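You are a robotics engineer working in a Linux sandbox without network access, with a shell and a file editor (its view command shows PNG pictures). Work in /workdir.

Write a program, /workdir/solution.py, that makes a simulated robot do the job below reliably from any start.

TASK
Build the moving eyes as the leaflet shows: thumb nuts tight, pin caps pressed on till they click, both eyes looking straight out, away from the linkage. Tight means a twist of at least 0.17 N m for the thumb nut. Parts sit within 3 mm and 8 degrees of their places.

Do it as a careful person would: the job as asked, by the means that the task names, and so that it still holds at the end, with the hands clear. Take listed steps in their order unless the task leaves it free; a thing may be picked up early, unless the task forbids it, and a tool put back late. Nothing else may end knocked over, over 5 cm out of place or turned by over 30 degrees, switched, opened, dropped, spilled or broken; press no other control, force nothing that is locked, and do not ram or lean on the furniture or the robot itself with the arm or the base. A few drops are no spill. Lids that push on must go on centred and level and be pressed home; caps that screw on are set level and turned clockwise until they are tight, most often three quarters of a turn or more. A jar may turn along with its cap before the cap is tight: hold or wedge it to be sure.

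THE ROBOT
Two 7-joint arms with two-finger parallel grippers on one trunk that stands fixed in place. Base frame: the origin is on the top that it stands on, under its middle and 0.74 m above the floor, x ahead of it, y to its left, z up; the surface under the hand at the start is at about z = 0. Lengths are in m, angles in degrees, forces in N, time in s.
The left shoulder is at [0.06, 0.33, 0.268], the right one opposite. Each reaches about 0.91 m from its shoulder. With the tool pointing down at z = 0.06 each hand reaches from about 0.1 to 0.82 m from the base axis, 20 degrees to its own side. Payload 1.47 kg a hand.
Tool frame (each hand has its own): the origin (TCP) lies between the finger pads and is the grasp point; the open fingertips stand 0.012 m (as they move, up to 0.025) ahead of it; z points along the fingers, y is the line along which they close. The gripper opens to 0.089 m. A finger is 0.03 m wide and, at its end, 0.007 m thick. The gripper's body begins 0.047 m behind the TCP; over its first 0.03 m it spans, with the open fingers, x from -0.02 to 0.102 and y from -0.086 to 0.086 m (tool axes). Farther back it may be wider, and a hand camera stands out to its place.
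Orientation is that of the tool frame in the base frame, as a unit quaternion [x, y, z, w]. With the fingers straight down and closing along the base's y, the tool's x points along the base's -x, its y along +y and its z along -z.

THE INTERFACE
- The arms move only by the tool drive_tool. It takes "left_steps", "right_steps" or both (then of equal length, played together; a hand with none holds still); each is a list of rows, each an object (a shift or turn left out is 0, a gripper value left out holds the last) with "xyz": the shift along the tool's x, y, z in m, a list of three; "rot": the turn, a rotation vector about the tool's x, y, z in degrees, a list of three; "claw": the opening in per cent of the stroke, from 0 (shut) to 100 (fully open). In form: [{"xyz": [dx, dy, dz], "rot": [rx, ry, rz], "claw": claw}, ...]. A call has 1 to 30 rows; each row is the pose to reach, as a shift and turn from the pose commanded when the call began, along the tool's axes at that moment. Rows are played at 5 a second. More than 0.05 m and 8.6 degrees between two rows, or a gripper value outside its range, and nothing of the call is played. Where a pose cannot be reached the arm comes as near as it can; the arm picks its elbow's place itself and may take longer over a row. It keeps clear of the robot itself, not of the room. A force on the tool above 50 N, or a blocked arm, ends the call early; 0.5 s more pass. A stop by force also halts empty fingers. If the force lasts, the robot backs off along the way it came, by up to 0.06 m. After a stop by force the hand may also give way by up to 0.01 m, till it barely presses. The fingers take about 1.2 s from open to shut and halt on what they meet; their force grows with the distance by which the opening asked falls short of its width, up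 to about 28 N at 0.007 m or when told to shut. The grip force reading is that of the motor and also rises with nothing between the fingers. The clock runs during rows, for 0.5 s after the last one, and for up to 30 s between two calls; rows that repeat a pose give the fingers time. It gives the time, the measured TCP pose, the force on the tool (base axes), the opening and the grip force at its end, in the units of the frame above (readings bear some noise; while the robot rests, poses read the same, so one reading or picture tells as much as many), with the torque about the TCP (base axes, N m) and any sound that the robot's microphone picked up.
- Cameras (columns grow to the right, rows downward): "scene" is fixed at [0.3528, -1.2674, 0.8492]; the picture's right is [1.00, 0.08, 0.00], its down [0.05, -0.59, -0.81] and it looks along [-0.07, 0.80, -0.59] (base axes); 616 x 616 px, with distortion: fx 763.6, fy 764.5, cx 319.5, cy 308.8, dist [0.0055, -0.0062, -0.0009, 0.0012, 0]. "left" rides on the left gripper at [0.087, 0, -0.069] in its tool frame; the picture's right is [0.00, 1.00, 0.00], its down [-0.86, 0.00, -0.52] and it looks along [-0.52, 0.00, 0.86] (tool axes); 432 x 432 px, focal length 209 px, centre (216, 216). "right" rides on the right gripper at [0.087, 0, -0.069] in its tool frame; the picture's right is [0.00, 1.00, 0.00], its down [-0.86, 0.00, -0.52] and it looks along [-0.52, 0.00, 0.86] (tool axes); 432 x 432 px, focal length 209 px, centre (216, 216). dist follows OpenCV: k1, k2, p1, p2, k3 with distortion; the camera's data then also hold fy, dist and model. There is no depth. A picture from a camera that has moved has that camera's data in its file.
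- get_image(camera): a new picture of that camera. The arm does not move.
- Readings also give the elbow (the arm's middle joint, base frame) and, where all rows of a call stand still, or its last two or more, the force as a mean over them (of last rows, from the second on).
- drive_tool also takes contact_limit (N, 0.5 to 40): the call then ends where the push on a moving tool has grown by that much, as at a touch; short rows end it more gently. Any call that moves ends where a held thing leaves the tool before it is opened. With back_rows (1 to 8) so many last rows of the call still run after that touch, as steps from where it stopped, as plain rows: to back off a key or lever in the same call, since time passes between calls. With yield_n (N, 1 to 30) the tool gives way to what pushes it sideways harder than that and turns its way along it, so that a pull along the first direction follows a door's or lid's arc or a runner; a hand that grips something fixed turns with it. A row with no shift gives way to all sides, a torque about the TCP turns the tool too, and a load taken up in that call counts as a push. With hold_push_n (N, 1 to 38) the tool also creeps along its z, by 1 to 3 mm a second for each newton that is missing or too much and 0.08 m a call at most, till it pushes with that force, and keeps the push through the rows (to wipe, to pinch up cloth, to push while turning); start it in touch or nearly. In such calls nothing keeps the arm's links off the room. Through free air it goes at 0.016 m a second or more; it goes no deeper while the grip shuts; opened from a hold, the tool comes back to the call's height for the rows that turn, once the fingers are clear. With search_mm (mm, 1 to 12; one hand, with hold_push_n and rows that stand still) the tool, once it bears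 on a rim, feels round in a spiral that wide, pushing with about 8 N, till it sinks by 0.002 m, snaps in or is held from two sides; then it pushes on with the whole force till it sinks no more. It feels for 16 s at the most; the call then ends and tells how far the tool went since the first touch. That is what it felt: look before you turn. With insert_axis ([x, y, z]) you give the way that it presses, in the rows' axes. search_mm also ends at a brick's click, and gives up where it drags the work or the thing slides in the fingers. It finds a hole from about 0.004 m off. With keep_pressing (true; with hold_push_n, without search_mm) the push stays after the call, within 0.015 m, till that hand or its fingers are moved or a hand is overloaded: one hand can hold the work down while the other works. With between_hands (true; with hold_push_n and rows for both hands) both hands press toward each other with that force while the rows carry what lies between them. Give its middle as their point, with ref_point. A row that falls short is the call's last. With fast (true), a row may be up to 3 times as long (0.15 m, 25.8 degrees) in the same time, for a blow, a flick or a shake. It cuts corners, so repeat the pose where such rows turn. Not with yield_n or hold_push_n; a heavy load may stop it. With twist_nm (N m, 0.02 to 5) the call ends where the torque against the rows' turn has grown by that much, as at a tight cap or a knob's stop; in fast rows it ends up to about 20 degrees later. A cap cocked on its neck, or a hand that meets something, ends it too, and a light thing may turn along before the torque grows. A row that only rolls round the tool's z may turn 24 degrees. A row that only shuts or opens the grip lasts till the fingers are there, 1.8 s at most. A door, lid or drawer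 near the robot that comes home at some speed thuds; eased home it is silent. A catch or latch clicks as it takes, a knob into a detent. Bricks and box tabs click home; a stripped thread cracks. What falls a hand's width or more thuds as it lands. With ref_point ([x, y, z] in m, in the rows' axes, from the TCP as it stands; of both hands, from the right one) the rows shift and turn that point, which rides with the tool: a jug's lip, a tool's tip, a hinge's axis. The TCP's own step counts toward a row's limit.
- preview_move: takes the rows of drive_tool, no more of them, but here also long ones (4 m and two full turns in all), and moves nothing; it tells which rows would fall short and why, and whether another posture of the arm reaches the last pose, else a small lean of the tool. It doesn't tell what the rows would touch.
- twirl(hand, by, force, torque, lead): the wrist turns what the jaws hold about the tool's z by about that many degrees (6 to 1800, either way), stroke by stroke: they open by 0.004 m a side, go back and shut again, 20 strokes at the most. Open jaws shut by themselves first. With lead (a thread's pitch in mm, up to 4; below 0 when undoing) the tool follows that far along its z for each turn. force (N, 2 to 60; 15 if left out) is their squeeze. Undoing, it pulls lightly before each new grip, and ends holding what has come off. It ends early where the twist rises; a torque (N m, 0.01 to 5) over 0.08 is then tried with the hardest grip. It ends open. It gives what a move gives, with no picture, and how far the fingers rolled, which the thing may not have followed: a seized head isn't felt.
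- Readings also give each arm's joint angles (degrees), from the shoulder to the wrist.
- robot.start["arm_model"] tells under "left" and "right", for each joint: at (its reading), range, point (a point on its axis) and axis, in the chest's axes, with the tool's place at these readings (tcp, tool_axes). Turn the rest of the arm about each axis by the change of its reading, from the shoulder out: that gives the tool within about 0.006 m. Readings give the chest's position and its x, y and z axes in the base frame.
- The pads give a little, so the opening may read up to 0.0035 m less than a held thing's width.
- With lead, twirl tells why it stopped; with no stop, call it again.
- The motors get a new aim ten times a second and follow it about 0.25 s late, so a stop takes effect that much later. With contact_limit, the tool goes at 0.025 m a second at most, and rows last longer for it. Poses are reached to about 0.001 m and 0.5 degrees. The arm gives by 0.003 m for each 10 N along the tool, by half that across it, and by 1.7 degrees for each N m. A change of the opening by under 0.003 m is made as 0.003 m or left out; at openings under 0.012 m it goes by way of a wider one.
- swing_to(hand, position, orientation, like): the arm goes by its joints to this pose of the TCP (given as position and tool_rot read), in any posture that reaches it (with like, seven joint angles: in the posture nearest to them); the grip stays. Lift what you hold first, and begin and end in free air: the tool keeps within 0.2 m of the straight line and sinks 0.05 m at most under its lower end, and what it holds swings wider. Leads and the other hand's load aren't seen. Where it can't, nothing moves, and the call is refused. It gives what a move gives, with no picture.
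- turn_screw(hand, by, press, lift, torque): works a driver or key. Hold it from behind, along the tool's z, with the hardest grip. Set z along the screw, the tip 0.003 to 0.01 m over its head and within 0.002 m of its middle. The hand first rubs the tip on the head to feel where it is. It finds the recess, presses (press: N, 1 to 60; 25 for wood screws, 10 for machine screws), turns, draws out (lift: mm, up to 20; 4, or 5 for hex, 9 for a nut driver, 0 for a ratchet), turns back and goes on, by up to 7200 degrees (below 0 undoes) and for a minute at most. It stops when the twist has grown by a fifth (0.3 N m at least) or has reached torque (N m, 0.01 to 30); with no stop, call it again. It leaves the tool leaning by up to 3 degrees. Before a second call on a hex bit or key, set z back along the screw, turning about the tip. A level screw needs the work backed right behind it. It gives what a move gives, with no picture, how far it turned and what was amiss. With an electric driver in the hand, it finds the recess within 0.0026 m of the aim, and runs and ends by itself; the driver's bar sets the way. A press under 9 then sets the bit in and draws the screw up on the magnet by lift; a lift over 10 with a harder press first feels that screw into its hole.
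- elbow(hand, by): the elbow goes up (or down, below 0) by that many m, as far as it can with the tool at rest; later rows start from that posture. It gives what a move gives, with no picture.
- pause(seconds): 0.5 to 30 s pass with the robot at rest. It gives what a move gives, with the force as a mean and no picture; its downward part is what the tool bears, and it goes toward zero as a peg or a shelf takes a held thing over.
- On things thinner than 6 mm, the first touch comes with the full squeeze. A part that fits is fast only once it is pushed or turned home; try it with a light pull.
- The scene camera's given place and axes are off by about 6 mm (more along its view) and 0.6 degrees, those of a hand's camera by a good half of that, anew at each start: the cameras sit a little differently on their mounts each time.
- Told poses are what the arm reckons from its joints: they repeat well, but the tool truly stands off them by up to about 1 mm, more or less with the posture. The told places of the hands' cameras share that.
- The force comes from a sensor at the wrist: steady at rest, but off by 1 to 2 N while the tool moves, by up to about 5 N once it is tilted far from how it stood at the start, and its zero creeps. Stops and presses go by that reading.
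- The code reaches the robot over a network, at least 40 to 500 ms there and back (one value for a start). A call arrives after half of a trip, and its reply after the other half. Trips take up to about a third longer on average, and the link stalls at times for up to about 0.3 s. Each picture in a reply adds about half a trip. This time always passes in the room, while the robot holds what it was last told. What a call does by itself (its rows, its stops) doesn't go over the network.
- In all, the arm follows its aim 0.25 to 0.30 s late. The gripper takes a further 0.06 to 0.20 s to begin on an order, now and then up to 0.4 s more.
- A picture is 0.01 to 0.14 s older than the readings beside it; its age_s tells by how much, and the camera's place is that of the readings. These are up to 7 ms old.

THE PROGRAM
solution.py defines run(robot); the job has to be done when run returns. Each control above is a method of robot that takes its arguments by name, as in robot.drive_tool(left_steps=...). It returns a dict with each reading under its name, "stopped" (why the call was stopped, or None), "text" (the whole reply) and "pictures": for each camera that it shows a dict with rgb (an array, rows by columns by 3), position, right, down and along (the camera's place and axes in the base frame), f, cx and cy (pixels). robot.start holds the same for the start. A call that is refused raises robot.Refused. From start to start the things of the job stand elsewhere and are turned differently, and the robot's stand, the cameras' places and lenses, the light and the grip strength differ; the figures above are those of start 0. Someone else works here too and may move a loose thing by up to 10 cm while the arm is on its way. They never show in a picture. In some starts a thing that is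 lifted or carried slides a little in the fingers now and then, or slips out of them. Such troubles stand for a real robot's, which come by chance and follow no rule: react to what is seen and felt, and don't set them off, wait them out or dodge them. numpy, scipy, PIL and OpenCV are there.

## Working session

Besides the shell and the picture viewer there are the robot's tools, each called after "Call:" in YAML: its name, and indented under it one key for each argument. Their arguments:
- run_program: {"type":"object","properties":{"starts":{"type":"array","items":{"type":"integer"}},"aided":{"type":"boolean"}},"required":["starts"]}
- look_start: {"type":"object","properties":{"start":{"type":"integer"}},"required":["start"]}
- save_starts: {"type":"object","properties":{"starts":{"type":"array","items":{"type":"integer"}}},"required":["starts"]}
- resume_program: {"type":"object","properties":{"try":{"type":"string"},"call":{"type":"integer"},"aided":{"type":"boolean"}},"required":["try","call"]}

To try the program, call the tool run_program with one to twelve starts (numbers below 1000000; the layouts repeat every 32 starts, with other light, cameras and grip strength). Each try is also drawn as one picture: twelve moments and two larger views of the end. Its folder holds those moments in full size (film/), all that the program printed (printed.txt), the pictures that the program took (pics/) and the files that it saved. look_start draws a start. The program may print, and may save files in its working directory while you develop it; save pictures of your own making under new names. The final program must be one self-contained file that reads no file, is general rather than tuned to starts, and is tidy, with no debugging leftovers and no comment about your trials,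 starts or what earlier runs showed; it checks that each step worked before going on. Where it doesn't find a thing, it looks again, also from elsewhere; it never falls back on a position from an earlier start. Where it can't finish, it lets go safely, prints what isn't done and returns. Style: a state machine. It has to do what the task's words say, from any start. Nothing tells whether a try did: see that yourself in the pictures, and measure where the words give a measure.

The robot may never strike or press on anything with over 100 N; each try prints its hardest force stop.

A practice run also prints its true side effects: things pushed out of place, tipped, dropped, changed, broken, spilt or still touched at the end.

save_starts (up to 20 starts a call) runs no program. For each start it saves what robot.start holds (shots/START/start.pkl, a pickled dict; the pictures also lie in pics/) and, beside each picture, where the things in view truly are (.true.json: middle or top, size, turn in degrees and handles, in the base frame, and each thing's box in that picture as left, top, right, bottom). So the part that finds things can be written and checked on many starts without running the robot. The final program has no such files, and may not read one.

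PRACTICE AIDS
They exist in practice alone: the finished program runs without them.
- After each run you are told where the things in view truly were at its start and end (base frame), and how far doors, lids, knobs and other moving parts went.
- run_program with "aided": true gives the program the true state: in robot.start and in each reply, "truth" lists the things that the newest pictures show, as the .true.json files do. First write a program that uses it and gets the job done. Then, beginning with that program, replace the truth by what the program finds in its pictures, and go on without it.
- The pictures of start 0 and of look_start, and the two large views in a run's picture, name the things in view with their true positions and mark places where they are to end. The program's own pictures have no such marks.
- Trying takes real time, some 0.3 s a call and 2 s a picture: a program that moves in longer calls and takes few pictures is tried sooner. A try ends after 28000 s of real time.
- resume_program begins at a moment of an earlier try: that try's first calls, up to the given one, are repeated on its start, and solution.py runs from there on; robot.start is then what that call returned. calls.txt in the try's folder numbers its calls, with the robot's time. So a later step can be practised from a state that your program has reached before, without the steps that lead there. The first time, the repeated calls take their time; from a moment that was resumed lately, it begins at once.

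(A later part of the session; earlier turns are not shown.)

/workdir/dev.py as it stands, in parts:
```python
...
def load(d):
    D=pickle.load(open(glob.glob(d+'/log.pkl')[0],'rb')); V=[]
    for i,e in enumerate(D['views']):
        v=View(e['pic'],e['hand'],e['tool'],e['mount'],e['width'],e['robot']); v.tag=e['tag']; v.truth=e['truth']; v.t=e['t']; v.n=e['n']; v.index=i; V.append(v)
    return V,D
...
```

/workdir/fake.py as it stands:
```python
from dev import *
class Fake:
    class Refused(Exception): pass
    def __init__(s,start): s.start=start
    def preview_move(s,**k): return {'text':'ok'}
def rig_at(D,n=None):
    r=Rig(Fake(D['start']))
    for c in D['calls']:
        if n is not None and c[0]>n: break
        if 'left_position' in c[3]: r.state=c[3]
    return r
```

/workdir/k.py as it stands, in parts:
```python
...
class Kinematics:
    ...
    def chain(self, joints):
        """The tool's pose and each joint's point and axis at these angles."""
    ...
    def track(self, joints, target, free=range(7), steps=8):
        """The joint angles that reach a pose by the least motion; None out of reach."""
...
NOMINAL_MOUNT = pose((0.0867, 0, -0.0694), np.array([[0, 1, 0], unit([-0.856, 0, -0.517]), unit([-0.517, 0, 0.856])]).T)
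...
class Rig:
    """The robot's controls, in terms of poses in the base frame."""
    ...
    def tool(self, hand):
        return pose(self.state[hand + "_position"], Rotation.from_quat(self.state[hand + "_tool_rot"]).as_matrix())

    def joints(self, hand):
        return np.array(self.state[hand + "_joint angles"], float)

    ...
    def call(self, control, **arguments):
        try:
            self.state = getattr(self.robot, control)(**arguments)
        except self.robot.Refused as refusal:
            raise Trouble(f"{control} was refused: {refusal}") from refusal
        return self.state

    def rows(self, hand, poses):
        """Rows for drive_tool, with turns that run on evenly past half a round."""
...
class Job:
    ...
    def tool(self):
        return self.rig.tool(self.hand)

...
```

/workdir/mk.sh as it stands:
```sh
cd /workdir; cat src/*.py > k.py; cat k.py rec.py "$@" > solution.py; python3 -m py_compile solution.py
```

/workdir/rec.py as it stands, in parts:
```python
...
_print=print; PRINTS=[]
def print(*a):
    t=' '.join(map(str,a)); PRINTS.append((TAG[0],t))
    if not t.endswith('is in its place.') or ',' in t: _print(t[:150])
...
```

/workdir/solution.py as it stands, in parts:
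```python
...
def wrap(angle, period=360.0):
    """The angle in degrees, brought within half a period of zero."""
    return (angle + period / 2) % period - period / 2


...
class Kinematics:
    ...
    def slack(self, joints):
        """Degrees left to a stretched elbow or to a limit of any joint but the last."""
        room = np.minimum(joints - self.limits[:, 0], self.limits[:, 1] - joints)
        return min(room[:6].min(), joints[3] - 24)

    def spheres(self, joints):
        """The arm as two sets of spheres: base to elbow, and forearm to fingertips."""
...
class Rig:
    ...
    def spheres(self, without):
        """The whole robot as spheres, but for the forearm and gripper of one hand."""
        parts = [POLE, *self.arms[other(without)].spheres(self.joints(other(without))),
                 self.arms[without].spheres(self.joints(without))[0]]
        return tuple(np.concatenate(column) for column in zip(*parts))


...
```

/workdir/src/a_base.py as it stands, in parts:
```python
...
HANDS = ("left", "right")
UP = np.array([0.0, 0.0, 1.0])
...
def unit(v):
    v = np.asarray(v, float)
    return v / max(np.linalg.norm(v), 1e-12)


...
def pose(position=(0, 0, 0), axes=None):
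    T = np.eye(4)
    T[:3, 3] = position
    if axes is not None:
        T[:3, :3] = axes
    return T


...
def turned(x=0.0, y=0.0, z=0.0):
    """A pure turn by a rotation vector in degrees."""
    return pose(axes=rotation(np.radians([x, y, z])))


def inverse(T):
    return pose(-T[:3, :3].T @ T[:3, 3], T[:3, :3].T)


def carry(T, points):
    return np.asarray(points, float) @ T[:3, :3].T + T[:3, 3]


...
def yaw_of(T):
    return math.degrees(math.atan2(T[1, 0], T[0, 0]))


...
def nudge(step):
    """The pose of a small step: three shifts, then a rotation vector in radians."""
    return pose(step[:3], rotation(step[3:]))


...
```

View /workdir/tmp/a.png

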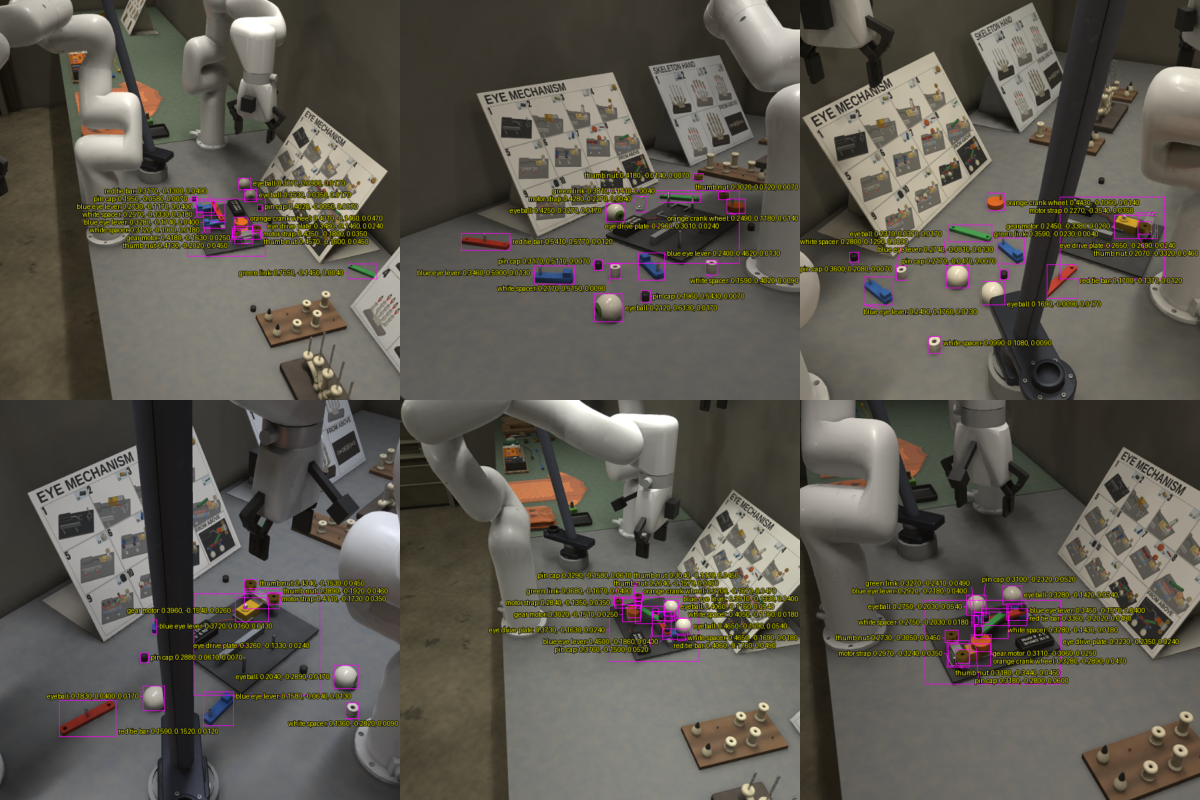

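```bash
cd /workdir; cat > d31.py <<'E'
from fake import *
import sys
np.set_printoptions(precision=2,suppress=True,linewidth=200)
out=[]
for r in sorted(glob.glob('runs/024*')+glob.glob('runs/021*')):
    D=pickle.load(open(r+'/log.pkl','rb')); rig=Rig(Fake(D['start']))
    for c in D['calls']:
        if c[1]=='drive_tool':
            h='left' if 'left_steps' in c[2] else 'right'; rows=c[2][h+'_steps']; arm=rig.arms[h]; T=rig.tool(h); q0=rig.joints(h)
            if len(rows)>3 and 'xyz' in rows[0] and not c[3]['stopped'] and len(c[2])==1:
                P=[T@nudge(np.r_[x.get('xyz',[0,0,0]),np.radians(x.get('rot',[0,0,0]))]) for x in rows]; q=q0
                for U in P:
                    q=arm.track(q,U) if q is not None else None
                q1=np.array(c[3][h+'_joint angles'])
                if q is not None: out.append((np.linalg.norm(arm.chain(q)[1][3]-arm.chain(q1)[1][3]),r[5:],c[0],h,q0,q,q1,P,T))
        if 'left_position' in c[3]: rig.state=c[3]
        if any('leant' in k for k in c[3]): print(r,c[0],c[4],[k for k in c[3] if 'leant' in k])
pickle.dump(out,open('tmp/d31.pkl','wb'))
e=np.array([o[0] for o in out]); print(len(e),np.percentile(e,[50,80,90,95,99,100])*1e3)
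for o in sorted(out,key=lambda o:-o[0])[:14]: print(f'{o[0]:.3f}',*o[1:4],o[4].round(),o[5].round(),o[6].round(),o[8][:3,3],o[7][-1][:3,3])
E
python3 d31.py; python3 - <<'E'
import pickle,numpy as np
for r,ns in (('024_start14',range(100,112)),('024_start24',range(376,388))):
    D=pickle.load(open('/workdir/runs/'+r+'/log.pkl','rb'))
    for c in D['calls']:
        if c[0] in ns and 'left_position' in c[3]: print(c[0],c[1],{k:(len(v) if 'steps' in k else v) for k,v in c[2].items()},c[3]['left_position'],c[3]['left_joint angles'])
E
```

```text
runs/024_start14 107 1:carry ['the left upper arm leant on something, up to 89 N']
runs/024_start14 108 1:carry ['the left upper arm leant on something, up to 39 N']
runs/024_start16 349 3:set_down ['the right wrist leant on something, up to 7 N']
runs/024_start16 351 3:set_down ['the right wrist leant on something, up to 15 N']
runs/024_start24 386 5:hunt ['the left forearm leant on something, up to 39 N']
3297 [  1.37   2.91   4.04   5.59  17.79 255.06]
0.255 024_start15 185 left [ 69.  30.  20. 113. -28.  72. -15.] [ 67.  11.  24. 101. -20.  98. -27.] [ 28.  68. 106.  94. -60. 136.  12.] [ 0.15 -0.08  0.04] [ 0.15 -0.07  0.25]
0.122 021_start7 408 left [ 46.  26.  47. 124. -29.  41. -86.] [ 36.   4.  39. 131.   1.  48.  13.] [ -8.  27.  86. 130. -30.  53.  37.] [ 0.05 -0.15  0.06] [ 0.17 -0.1   0.13]
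0.115 024_start13 673 left [  54.   70.   37.   40.  -36.   77. -125.] [  -5.   21.   61.  125.  -25.   48. -123.] [ -19.   44.   80.  122.  -50.   62. -107.] [ 0.35 -0.32  0.06] [ 0.34 -0.05  0.11]
0.071 021_start21 333 right [  1. -28.  25.  89.  13. 116. -16.] [-41. -26. -20.  89.  -9. 115.  12.] [-11. -33. -33.  88. -20. 119.  26.] [ 0.26 -0.12  0.52] [ 0.13 -0.61  0.52]
0.066 021_start3 159 left [ 60.  41.  23.  84. -18.  59.  39.] [ 61.  46.  21.  84. -19.  54.  42.] [ 44.  55.  47.  82. -42.  62.  54.] [ 0.21 -0.28  0.1 ] [ 0.21 -0.29  0.05]
0.053 024_start15 158 left [ 69.  30.  20. 113. -28.  72. -15.] [ 68.  20.  22. 110. -23.  82. -20.] [ 69.  30.  20. 113. -28.  72. -15.] [ 0.15 -0.08  0.04] [ 0.15 -0.08  0.13]
0.053 024_start15 159 left [ 69.  30.  20. 113. -28.  72. -15.] [ 68.  20.  22. 110. -23.  82. -20.] [ 69.  30.  20. 113. -28.  72. -15.] [ 0.15 -0.08  0.04] [ 0.15 -0.08  0.13]
0.053 024_start15 160 left [ 69.  30.  20. 113. -28.  72. -15.] [ 68.  20.  22. 110. -23.  82. -20.] [ 69.  30.  20. 113. -28.  72. -15.] [ 0.15 -0.08  0.04] [ 0.15 -0.08  0.13]
0.053 024_start15 161 left [ 69.  30.  20. 113. -28.  72. -15.] [ 68.  20.  22. 110. -23.  82. -20.] [ 69.  30.  20. 113. -28.  72. -15.] [ 0.15 -0.08  0.04] [ 0.15 -0.08  0.13]
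0.053 024_start15 162 left [ 69.  30.  20. 113. -28.  72. -15.] [ 68.  20.  22. 110. -23.  82. -20.] [ 69.  30.  20. 113. -28.  72. -15.] [ 0.15 -0.08  0.04] [ 0.15 -0.08  0.13]
0.053 024_start15 163 left [ 69.  30.  20. 113. -28.  72. -15.] [ 68.  20.  22. 110. -23.  82. -20.] [ 69.  30.  20. 113. -28.  72. -15.] [ 0.15 -0.08  0.04] [ 0.15 -0.08  0.13]
0.053 024_start15 164 left [ 69.  30.  20. 113. -28.  72. -15.] [ 68.  20.  22. 110. -23.  82. -20.] [ 69.  30.  20. 113. -28.  72. -15.] [ 0.15 -0.08  0.04] [ 0.15 -0.08  0.13]
0.053 024_start15 165 left [ 69.  30.  20. 113. -28.  72. -15.] [ 68.  20.  22. 110. -23.  82. -20.] [ 69.  30.  20. 113. -28.  72. -15.] [ 0.15 -0.08  0.04] [ 0.15 -0.08  0.13]
0.053 024_start15 166 left [ 69.  30.  20. 113. -28.  72. -15.] [ 68.  20.  22. 110. -23.  82. -20.] [ 69.  30.  20. 113. -28.  72. -15.] [ 0.15 -0.08  0.04] [ 0.15 -0.08  0.13]
100 drive_tool {'left_steps': 8, 'contact_limit': 6} [0.3008, -0.4003, 0.0314] [65.3, 64.3, 15.7, 57.9, -35.2, 43.0, 47.8]
102 drive_tool {'left_steps': 1} [0.3008, -0.4002, 0.031] [65.4, 64.4, 15.7, 57.9, -35.2, 43.0, 47.8]
103 drive_tool {'left_steps': 3} [0.3009, -0.3997, 0.0606] [65.0, 61.3, 16.4, 58.6, -34.3, 45.4, 46.8]
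105 drive_tool {'right_steps': 15} [0.3011, -0.3998, 0.061] [65.0, 61.3, 16.4, 58.6, -34.3, 45.4, 46.8]
107 drive_tool {'left_steps': 21} [0.1723, -0.0001, 0.1097] [-8.1, 97.8, 109.3, 149.1, -91.4, 118.3, 128.9]
108 drive_tool {'left_steps': 3} [0.1796, -0.0469, 0.1227] [-1.3, 95.3, 109.6, 140.0, -92.9, 117.3, 123.0]
109 drive_tool {'left_steps': 3} [0.1796, -0.0468, 0.1226] [-1.4, 95.3, 109.5, 140.1, -93.0, 117.3, 123.0]
110 elbow {'hand': 'left', 'by': 0.25} [0.1799, -0.0466, 0.1224] [-19.0, 37.9, 103.0, 142.2, -63.8, 63.9, 114.1]
111 drive_tool {'left_steps': 3} [0.1797, -0.0467, 0.1225] [-19.0, 37.9, 103.0, 142.2, -63.8, 63.9, 114.1]
377 drive_tool {'left_steps': 6} [0.3366, 0.1367, 0.12] [35.6, -15.8, -0.7, 152.8, -0.2, 42.8, -85.1]
380 drive_tool {'left_steps': 19} [0.332, 0.1922, 0.242] [6.4, -35.1, 17.1, 144.6, 10.6, 69.9, 31.1]
381 drive_tool {'left_steps': 17} [0.3219, 0.2322, 0.17] [-17.1, -42.8, 35.8, 156.8, 26.4, 62.8, 117.7]
382 elbow {'hand': 'left', 'by': 0.25} [0.3218, 0.2321, 0.1699] [12.3, -35.6, 8.2, 158.0, 5.5, 57.4, 135.6]
385 drive_tool {'left_steps': 19} [0.3203, 0.204, 0.241] [47.8, -39.2, -18.0, 147.0, -12.1, 71.2, 16.7]
386 drive_tool {'left_steps': 19} [0.3159, 0.1759, 0.2389] [81.2, -47.2, -39.7, 144.5, -28.6, 77.0, -104.0]
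387 drive_tool {'left_steps': 2} [0.3166, 0.1774, 0.2405] [78.6, -46.0, -38.1, 144.4, -26.9, 76.4, -96.5]
```

```bash
cd /workdir; python3 - <<'E'
from fake import *
D=pickle.load(open('runs/024_start20/log.pkl','rb')); rig=rig_at(D,0)
np.set_printoptions(precision=4,suppress=True)
for h in HANDS:
    a=rig.arms[h]; T,p,ax=a.chain(np.zeros(7)); print(h,a.limits.T,'\n',np.c_[p-a.shoulder*[1,1,0],ax],'\n',T)
print(D['extra']['floor'][:3,3],yaw_of(D['extra']['floor']))
for r in sorted(glob.glob('runs/02[14]*')):
    D=pickle.load(open(r+'/log.pkl','rb')); F=D['extra']['floor']; print(r[9:],[round(0.185-carry(inverse(F),(0.06,y,0))[1],2) for y in (0.33,-0.33)],round(yaw_of(F)),end=' | ')
E
cat mkexp.py | head
```

```text
left [[-175. -116. -175.   -3. -175.  -95. -175.]
 [ 175.  118.  175.  181.  175.  178.  175.]] 
 [[ 0.      0.      0.2679  0.      0.     -1.    ]
 [ 0.      0.      0.2679  0.0001  1.      0.    ]
 [ 0.     -0.      0.5609 -0.0001  0.     -1.    ]
 [ 0.0525 -0.      0.5609  0.0002  1.     -0.    ]
 [-0.025   0.      0.9034 -0.0001 -0.0001 -1.    ]
 [-0.025   0.      0.9034  0.0001  1.     -0.    ]
 [-0.1011  0.      1.0005 -0.      0.     -1.    ]] 
 [[-1.     -0.0001  0.     -0.0411]
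 [ 0.0001 -1.     -0.      0.33  ]
 [ 0.     -0.      1.      1.1503]
 [ 0.      0.      0.      1.    ]]
right [[-175. -116. -175.   -3. -175.  -95. -175.]
 [ 175.  118.  175.  181.  175.  178.  175.]] 
 [[ 0.      0.      0.2679  0.      0.      1.    ]
 [ 0.     -0.      0.2679 -0.      1.      0.    ]
 [ 0.      0.      0.561   0.     -0.      1.    ]
 [ 0.0525 -0.      0.5609  0.0001  1.      0.    ]
 [-0.025  -0.      0.9034  0.0001 -0.      1.    ]
 [-0.025  -0.      0.9034  0.0002  1.      0.    ]
 [-0.1009  0.0001  1.0004  0.0001  0.      1.    ]] 
 [[-1.     -0.0002  0.0002 -0.0409]
 [ 0.0002 -1.      0.     -0.33  ]
 [ 0.0002  0.      1.      1.1502]
 [ 0.      0.      0.      1.    ]]
[ 0.5395 -0.0009  0.    ] -90.1
start10 [np.float64(0.24), np.float64(0.71)] -44 | start11 [np.float64(0.25), np.float64(0.71)] -46 | start12 [np.float64(0.25), np.float64(0.71)] -45 | start17 [np.float64(0.24), np.float64(0.71)] -45 | start2 [np.float64(0.27), np.float64(0.71)] -47 | start21 [np.float64(0.25), np.float64(0.71)] -46 | start3 [np.float64(0.25), np.float64(0.71)] -46 | start4 [np.float64(0.66), np.float64(0.65)] -91 | start6 [np.float64(0.24), np.float64(0.71)] -44 | start7 [np.float64(0.27), np.float64(0.72)] -47 | start8 [np.float64(0.66), np.float64(0.65)] -91 | start9 [np.float64(0.26), np.float64(0.71)] -46 | start1 [np.float64(0.24), np.float64(0.71)] -45 | start13 [np.float64(0.65), np.float64(0.66)] -89 | start14 [np.float64(0.23), np.float64(0.7)] -45 | start15 [np.float64(0.61), np.float64(0.61)] -90 | start16 [np.float64(0.24), np.float64(0.71)] -45 | start19 [np.float64(0.24), np.float64(0.71)] -45 | start20 [np.float64(0.67), np.float64(0.66)] -90 | start22 [np.float64(0.25), np.float64(0.71)] -45 | start23 [np.float64(0.26), np.float64(0.71)] -47 | start24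 [np.float64(0.25), np.float64(0.71)] -45 | start25 [np.float64(0.24), np.float64(0.71)] -45 | start5 [np.float64(0.23), np.float64(0.71)] -44 | import sys,pickle
from k import *
run,step=sys.argv[1],int(sys.argv[2])
D=pickle.load(open('runs/'+run+'/log.pkl','rb'))
e=[e for e in D['events'] if e['tag']==f'{step}:aim'][0]; s=e['snap']; st=STEPS[step]
b=Bench.__new__(Bench); b.fitted={k:Part(None,T) for k,T in s['fitted'].items()}
seat=s['plate']@b.seat(st)@turned(z=s['move']['seat_turn'])
head=f"\nSEAT=np.array({flat(*seat[:3,3],yaw_of(seat)).tolist()})\nINH=np.array({s['in_hand'].tolist()})\nH={s['move']['hand']!r}\nST=STEPS[{step}]\nSTART={ {k:D['start'][k] for k in ('arm_model','chest position','chest axes')}!r}\nPL=np.array({s['plate'].tolist()})\nMNT=np.array({s['mounts'][s['move']['hand']].tolist()})\n"
open('solution.py','w').write(open('k.py').read()+head.replace('array(','np.array(').replace('np.np.','np.')+open(sys.argv[3]).read())
print('resume at',e['n'])
```

```bash
cd /workdir; cat > e10.py <<'E'

def _look_pose(eye,at):
    z=unit(np.subtract(at,eye)); x=unit(np.cross(z,UP)); y=np.cross(z,x)
    return pose(eye,np.c_[x,y,z])@turned(x=-12)@inverse(NOMINAL_MOUNT)
def _swing(rig,h,T,like=None):
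    k={} if like is None else dict(like=list(map(float,like)))
    try: rig.call('swing_to',hand=h,position=T[:3,3].tolist(),orientation=Rotation.from_matrix(T[:3,:3]).as_quat().tolist(),**k); return True
    except Trouble as t: _print(str(t)[:90]); return False
def run(robot):
    rig=Rig(robot); arm=rig.arms['right']; out=[]
    cams=[((0.42,0.02,0.45),(0.06,-0.33,0.48)),((0.36,-0.02,0.17),(0.06,-0.33,0.25)),((0.38,-0.02,0.72),(0.06,-0.33,0.6))]
    _swing(rig,'right',arm.chain(np.array([-90,-20,0,95,0,90,0.]))[0],[-90,-20,0,95,0,90,0])
    for c,(eye,at) in enumerate(cams):
        if not _swing(rig,'left',_look_pose(eye,at)): continue
        order=list(range(-170,-9,20))+[135,155,172] 
        for i,q1 in enumerate(order if c!=1 else order[::-1]):
            q=np.array([q1,-20 if q1<100 else 0,[0,0,-30][c]+(0 if q1<100 else 70),[95,130,60][c],[0,40,-60][c] if i%2 else 0,[90,60,120][c] if i%3 else 40,(i*67)%340-170.])
            if c==1 and q1>100 or c==2 and i%2: continue
            if _swing(rig,'right',arm.chain(q)[0],q):
                rig.call('pause',seconds=0.5)
                for cam in ('left','scene')[:1+(c==0)]:
                    r=robot.get_image(camera=cam); out.append(dict(cam=cam,pic=dict(r['pictures'][cam]),q={h:rig.joints(h) for h in HANDS},tools={h:rig.tool(h) for h in HANDS}))
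    _pickle.dump(dict(out=out,start={k:v for k,v in robot.start.items() if k!='pictures'}),open('links.pkl','wb')); _print(len(out))
E
sh mk.sh e10.py
```

```text
(no output)
```

Call:
run_program:
  starts: [20]

```text
start 20: the program ran to its end; ended at 41 s after 22 calls; force stops 0; side effects: none; picture: runs/025_start20/film.png
truly, at the start (base frame, m): eye drive plate middle [0.182, -0.131, 0.024], turned -104.0 degrees; white spacer middle [0.3, 0.085, 0.009], turned 13.0 degrees; blue eye lever middle [0.374, -0.103, 0.013], turned -35.0 degrees; eyeball middle [0.419, -0.004, 0.017], turned -2.0 degrees; white spacer middle [0.46, 0.059, 0.009], turned 110.0 degrees; blue eye lever middle [0.272, 0.148, 0.013], turned 55.0 degrees; eyeball middle [0.409, 0.144, 0.017], turned 74.0 degrees; gear motor middle [0.263, -0.343, 0.017], turned 166.0 degrees; motor strap middle [0.365, -0.191, 0.004], turned -68.0 degrees; orange crank wheel middle [0.477, -0.079, 0.014], turned 21.0 degrees; red tie bar middle [0.303, 0.32, 0.012], turned 140.0 degrees; green link middle [0.477, -0.224, 0.004], turned -135.0 degrees; thumb nut middle [0.377, -0.264, 0.007], turned -163.0 degrees; thumb nut middle [0.56, -0.335, 0.007], turned -165.0 degrees; pin cap middle [0.571, 0.245, 0.007], turned -158.0 degrees; pin cap middle [0.337, 0.027, 0.007], turned -50.0 degrees
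truly, at the end (base frame, m): eye drive plate middle [0.182, -0.131, 0.024], turned -104.0 degrees; white spacer middle [0.3, 0.085, 0.009], turned 13.0 degrees; blue eye lever middle [0.374, -0.103, 0.013], turned -35.0 degrees; eyeball middle [0.419, -0.004, 0.017], turned -2.0 degrees; white spacer middle [0.46, 0.059, 0.009], turned 110.0 degrees; blue eye lever middle [0.272, 0.148, 0.013], turned 55.0 degrees; eyeball middle [0.409, 0.144, 0.017], turned 74.0 degrees; gear motor middle [0.263, -0.343, 0.017], turned 166.0 degrees; motor strap middle [0.365, -0.191, 0.004], turned -68.0 degrees; orange crank wheel middle [0.477, -0.079, 0.014], turned 21.0 degrees; red tie bar middle [0.303, 0.32, 0.012], turned 140.0 degrees; green link middle [0.477, -0.224, 0.004], turned -135.0 degrees; thumb nut middle [0.377, -0.264, 0.007], turned -163.0 degrees; thumb nut middle [0.56, -0.335, 0.007], turned -165.0 degrees; pin cap middle [0.571, 0.245, 0.007], turned -158.0 degrees; pin cap middle [0.337, 0.027, 0.007], turned -50.0 degrees
swing_to was refused: it found no way there; nothing moved
swing_to was refused: it found no way there; nothing moved
6
```

```bash
cd /workdir; python3 - <<'E'
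s=open('e10.py').read()
s=s.replace('''def _look_pose(eye,at):
    z=unit(np.subtract(at,eye)); x=unit(np.cross(z,UP)); y=np.cross(z,x)
    return pose(eye,np.c_[x,y,z])@turned(x=-12)@inverse(NOMINAL_MOUNT)
''','''def _look_pose(arm,eye,at):
    z=unit(np.subtract(at,eye)); x=unit(np.cross(z,UP)); y=np.cross(z,x); best=(-99,None,None)
    for roll in range(0,360,30):
        T=pose(eye,np.c_[x,y,z])@turned(z=roll)@turned(x=-14)@inverse(NOMINAL_MOUNT)
        for q0 in ([0,-20,0,100,60,60,0],[0,-20,0,100,-60,60,0],[20,0,0,90,0,0,0],[20,0,0,90,0,-30,120],[20,0,0,90,0,-30,-120]):
            q=arm.track(q0,T,steps=60)
            if q is not None:
                q[6]=wrap(q[6]); s=min(arm.slack(q),170-abs(q[6]),40)-abs(q[2])/5
                if s>best[0] and arm.spheres(q)[1][0][:,2].min()>0.1 and arm.spheres(q)[1][0][:,0].max()<0.5: best=s,T,q
    return best[1:]
''')
s=s.replace("_look_pose(eye,at))","*_look_pose(rig.arms['left'],eye,at))")
s=s.replace("cams=[((0.42,0.02,0.45),(0.06,-0.33,0.48)),((0.36,-0.02,0.17),(0.06,-0.33,0.25)),((0.38,-0.02,0.72),(0.06,-0.33,0.6))]","cams=[((0.36,0.02,0.48),(0.06,-0.33,0.5)),((0.33,-0.02,0.2),(0.06,-0.33,0.25)),((0.34,-0.02,0.75),(0.06,-0.33,0.6))]")
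open('e10.py','w').write(s)
E
sh mk.sh e10.py; python3 - <<'E'
import solution as S,pickle,numpy as np
from fake import *
D=pickle.load(open('runs/024_start20/log.pkl','rb')); rig=rig_at(D,0)
for eye,at in [((0.36,0.02,0.48),(0.06,-0.33,0.5)),((0.33,-0.02,0.2),(0.06,-0.33,0.25)),((0.34,-0.02,0.75),(0.06,-0.33,0.6))]:
    T,q=S._look_pose(rig.arms['left'],eye,at); print(T[:3,3],q)
E
```

```text
[ 0.26  -0.013  0.515] [ 16.2   -28.873   3.335 130.363  84.282  95.54   17.279]
[ 0.275 -0.083  0.273] [ 34.112   6.518  -2.616 127.703  76.297  89.822  44.927]
[ 0.249 -0.04   0.69 ] [ 22.679 -20.183   2.528  96.376  80.981  94.215 -20.719]
```

Call:
run_program:
  starts: [20]
  aided: true

```text
start 20: the program ran to its end; ended at 147 s after 97 calls; force stops 0; side effects: none; picture: runs/026_start20/film.png
truly, at the start (base frame, m): eye drive plate middle [0.182, -0.131, 0.024], turned -104.0 degrees; white spacer middle [0.3, 0.085, 0.009], turned 13.0 degrees; blue eye lever middle [0.374, -0.103, 0.013], turned -35.0 degrees; eyeball middle [0.419, -0.004, 0.017], turned -2.0 degrees; white spacer middle [0.46, 0.059, 0.009], turned 110.0 degrees; blue eye lever middle [0.272, 0.148, 0.013], turned 55.0 degrees; eyeball middle [0.409, 0.144, 0.017], turned 74.0 degrees; gear motor middle [0.263, -0.343, 0.017], turned 166.0 degrees; motor strap middle [0.365, -0.191, 0.004], turned -68.0 degrees; orange crank wheel middle [0.477, -0.079, 0.014], turned 21.0 degrees; red tie bar middle [0.303, 0.32, 0.012], turned 140.0 degrees; green link middle [0.477, -0.224, 0.004], turned -135.0 degrees; thumb nut middle [0.377, -0.264, 0.007], turned -163.0 degrees; thumb nut middle [0.56, -0.335, 0.007], turned -165.0 degrees; pin cap middle [0.571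, 0.245, 0.007], turned -158.0 degrees; pin cap middle [0.337, 0.027, 0.007], turned -50.0 degrees
truly, at the end (base frame, m): eye drive plate middle [0.182, -0.131, 0.024], turned -104.0 degrees; white spacer middle [0.3, 0.085, 0.009], turned 13.0 degrees; blue eye lever middle [0.374, -0.103, 0.013], turned -35.0 degrees; eyeball middle [0.419, -0.004, 0.017], turned -2.0 degrees; white spacer middle [0.46, 0.059, 0.009], turned 110.0 degrees; blue eye lever middle [0.272, 0.148, 0.013], turned 55.0 degrees; eyeball middle [0.409, 0.144, 0.017], turned 74.0 degrees; gear motor middle [0.263, -0.343, 0.017], turned 166.0 degrees; motor strap middle [0.365, -0.191, 0.004], turned -68.0 degrees; orange crank wheel middle [0.477, -0.079, 0.014], turned 21.0 degrees; red tie bar middle [0.303, 0.32, 0.012], turned 140.0 degrees; green link middle [0.477, -0.224, 0.004], turned -135.0 degrees; thumb nut middle [0.377, -0.264, 0.007], turned -163.0 degrees; thumb nut middle [0.56, -0.335, 0.007], turned -165.0 degrees; pin cap middle [0.571, 0.245, 0.007], turned -158.0 degrees; pin cap middle [0.337, 0.027, 0.007], turned -50.0 degrees
39
```

```bash
cd /workdir; ls; wc -l src/*; cat build.sh mk.sh; ls runs | tail -20
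```

```text
__pycache__
build.sh
d1.py
d10.py
d11.py
d12.py
d13.py
d14.py
d15.py
d16.py
d17.py
d18.py
d19.py
d2.py
d20.py
d21.py
d22.py
d23.py
d24.py
d25.py
d26.py
d27.py
d28.py
d29.py
d3.py
d30.py
d31.py
d4.py
d5.py
d6.py
d7.py
d8.py
d9.py
dev.py
drop.py
e1.py
e10.py
e2.py
e3.py
e4.py
e5.py
e6.py
e7.py
e8.py
e9.py
err.py
ev.py
fake.py
ins.py
k.py
lib0.py
m1.py
m2.py
m3.py
m4.py
m5.py
mk.sh
mkexp.py
pics
pm.py
quiet.txt
rec.py
rec_job.py
rec_plain.py
runs
shots
show.py
solution.py
src
start0
tile.py
tmp
truth.py
x1.py
xlib.py
    99 src/a_base.py
    87 src/b_arm.py
   162 src/c_shapes.py
   162 src/d_models.py
   230 src/e_vision.py
    62 src/f_room.py
   115 src/g_rig.py
   200 src/h_motion.py
    86 src/i_find.py
   150 src/j_table.py
   168 src/k_bench.py
   194 src/ka_stray.py
   276 src/l_plan.py
   118 src/la_rescue.py
   636 src/m_job.py
  2745 total
cd /workdir; cat src/*.py > k.py
cd /workdir; cat src/*.py > k.py; cat k.py rec.py "$@" > solution.py; python3 -m py_compile solution.py
021_start9
022_start2
023_start11
023_start12
023_start4
023_start9
024_start1
024_start13
024_start14
024_start15
024_start16
024_start19
024_start20
024_start22
024_start23
024_start24
024_start25
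024_start5
025_start20
026_start20
```

```bash
cd /workdir; cat src/a_base.py src/b_arm.py
```

```text
"""Builds the eye mechanism of the leaflet with a two-armed robot."""
import collections
import contextlib
import dataclasses
import enum
import functools
import itertools
import math

import cv2
import numpy as np
from scipy import ndimage
from scipy.optimize import least_squares
from scipy.spatial import ConvexHull
from scipy.spatial.transform import Rotation

MM = 0.001
HANDS = ("left", "right")
UP = np.array([0.0, 0.0, 1.0])


# ---------------------------------------------------------------- poses (4 x 4 matrices)

def unit(v):
    v = np.asarray(v, float)
    return v / max(np.linalg.norm(v), 1e-12)


def wrap(angle, period=360.0):
    """The angle in degrees, brought within half a period of zero."""
    return (angle + period / 2) % period - period / 2


def rotation(vector):
    """The matrix of a rotation vector in radians."""
    return cv2.Rodrigues(np.asarray(vector, float))[0]


def pose(position=(0, 0, 0), axes=None):
    T = np.eye(4)
    T[:3, 3] = position
    if axes is not None:
        T[:3, :3] = axes
    return T


def flat(x=0.0, y=0.0, z=0.0, yaw=0.0):
    """An upright pose, turned by yaw degrees."""
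    return pose((x, y, z), rotation(UP * math.radians(yaw)))


def turned(x=0.0, y=0.0, z=0.0):
    """A pure turn by a rotation vector in degrees."""
    return pose(axes=rotation(np.radians([x, y, z])))


def inverse(T):
    return pose(-T[:3, :3].T @ T[:3, 3], T[:3, :3].T)


def carry(T, points):
    return np.asarray(points, float) @ T[:3, :3].T + T[:3, 3]


def raised(T, height):
    return flat(z=height) @ T


def yaw_of(T):
    return math.degrees(math.atan2(T[1, 0], T[0, 0]))


def tilt_of(T):
    return math.degrees(math.acos(np.clip(T[2, 2], -1, 1)))


def difference(A, B):
    """Shift (m) and rotation vector (degrees) from A to B, in the axes of A."""
    D = inverse(A) @ B
    return D[:3, 3], Rotation.from_matrix(D[:3, :3]).as_rotvec(degrees=True)


def apart(A, B):
    """Distance (m) and angle (degrees) between two poses."""
    shift, turn = difference(A, B)
    return float(np.linalg.norm(shift)), float(np.linalg.norm(turn))


def nudge(step):
    """The pose of a small step: three shifts, then a rotation vector in radians."""
    return pose(step[:3], rotation(step[3:]))


DOWN = pose(axes=np.diag([-1.0, 1.0, -1.0]))


def downward(x, y, z, yaw=0.0):
    """A tool pose with the fingers straight down; the hand's camera looks toward yaw."""
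    return flat(x, y, z, yaw) @ DOWN


# ---------------------------------------------------------------- arm kinematics

POLE = (np.array([[-0.018, 0, 0.11], [-0.034, 0, 0.15], [-0.05, 0, 0.19], [-0.064, 0, 0.24], [-0.074, 0, 0.29],
                  [-0.08, 0, 0.34], [-0.09, 0, 0.42], [-0.1, 0, 0.5], [-0.11, 0, 0.58]]),
        np.array([0.022, 0.025, 0.028, 0.03, 0.03, 0.03, 0.03, 0.03, 0.03]))


def gap_between(first, second):
    """The least gap between two sets of spheres, each given as (centres, radii)."""
    distances = np.linalg.norm(first[0][:, None] - second[0][None], axis=2)
    return float((distances - first[1][:, None] - second[1][None]).min())


class Kinematics:
    """One arm's joint chain, from the model that the robot tells."""

    def __init__(self, model, chest):
        self.reading = np.array(model["at"], float)
        self.limits = np.array(model["range"], float)
        self.points = carry(chest, model["point"])
        self.axes = np.array([unit(a) for a in model["axis"]]) @ chest[:3, :3].T
        axes = Rotation.from_matrix(np.array(model["tool_axes"]).T).as_matrix()
        self.tool = chest @ pose(model["tcp"], axes)
        self.shoulder = self.points[0]
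        self.sense = float(np.sign(self.axes[0][2]))

    def chain(self, joints):
        """The tool's pose and each joint's point and axis at these angles."""
        T, points, axes = np.eye(4), [], []
        for point, axis, angle in zip(self.points, self.axes, np.radians(joints - self.reading)):
            points.append(T[:3, :3] @ point + T[:3, 3])
            axes.append(T[:3, :3] @ axis)
            R = rotation(axis * angle)
            T = T @ pose(point - R @ point, R)
        return T @ self.tool, np.array(points), np.array(axes)

    def polar(self, point):
        """Distance and bearing (degrees) of a point from the arm's base."""
        dx, dy = np.asarray(point)[:2] - self.shoulder[:2]
        return math.hypot(dx, dy), math.degrees(math.atan2(dy, dx))

    def solve(self, target):
        """Joint angles for a tool pose with the elbow upright; None out of reach."""
        bearing = self.polar(carry(target, (0, 0, -0.25)))[1]
        joints = np.array([bearing * self.sense, 15, 0, 115, 0, 50, 0.0])
        T, _, axes = self.chain(joints)
        joints[6] = math.degrees(math.atan2(np.cross(T[:3, 0], target[:3, 0]) @ axes[6], T[:3, 0] @ target[:3, 0]))
        joints = self.track(joints, target, free=(0, 1, 3, 4, 5, 6), steps=25)
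        if joints is not None:
            joints[6] = wrap(joints[6])
        return joints

    def track(self, joints, target, free=range(7), steps=8):
        """The joint angles that reach a pose by the least motion; None out of reach."""
        joints, free = np.array(joints, float), list(free)
        for _ in range(steps):
            T, points, axes = self.chain(joints)
            turn = cv2.Rodrigues(target[:3, :3] @ T[:3, :3].T)[0][:, 0]
            error = np.r_[target[:3, 3] - T[:3, 3], 0.3 * turn]
            if np.abs(error).max() < MM:
                return joints
            J = np.hstack([np.cross(axes, T[:3, 3] - points), 0.3 * axes])[free].T
            step = np.degrees(J.T @ np.linalg.solve(J @ J.T + 1e-4 * np.eye(6), error))
            joints[free] += step * min(1.0, 25 / np.abs(step).max())
        return None

    def slack(self, joints):
        """Degrees left to a stretched elbow or to a limit of any joint but the last."""
        room = np.minimum(joints - self.limits[:, 0], self.limits[:, 1] - joints)
        return min(room[:6].min(), joints[3] - 24)

    def spheres(self, joints):
        """The arm as two sets of spheres: base to elbow, and forearm to fingertips."""
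        T, p, axes = self.chain(joints)
        foot, shoulder, elbow, wrist = self.shoulder * [1, 1, 0], p[0], p[3], p[4]
        bend = wrist + axes[4] * ((elbow - wrist) @ axes[4])
        inner = [(foot + UP * z, 0.055) for z in (0.02, 0.08, 0.14, 0.2)]
        inner += [(shoulder, 0.065), (shoulder + 0.055 * axes[1], 0.055), (elbow, 0.085)]
        inner += [(shoulder + k * (p[2] - shoulder), 0.06) for k in (0.3, 0.55, 0.8)]
        outer = [(bend + k * (wrist - bend), 0.055) for k in (0.2, 0.4, 0.6, 0.8)] + [(wrist, 0.07)]
        hand = (((0, 0, -0.25), 0.05), ((0, 0, -0.19), 0.047), ((0, 0, -0.13), 0.055), ((0, 0.035, -0.06), 0.04),
                ((0, -0.035, -0.06), 0.04), ((0, 0, -0.02), 0.033), ((0, 0, 0.008), 0.025),
                ((0.094, 0, -0.084), 0.027), ((-0.045, 0, -0.1), 0.028))
        outer += [(carry(T, point), radius) for point, radius in hand]
        return [(np.array([c for c, _ in part]), np.array([r for _, r in part])) for part in (inner, outer)]
```

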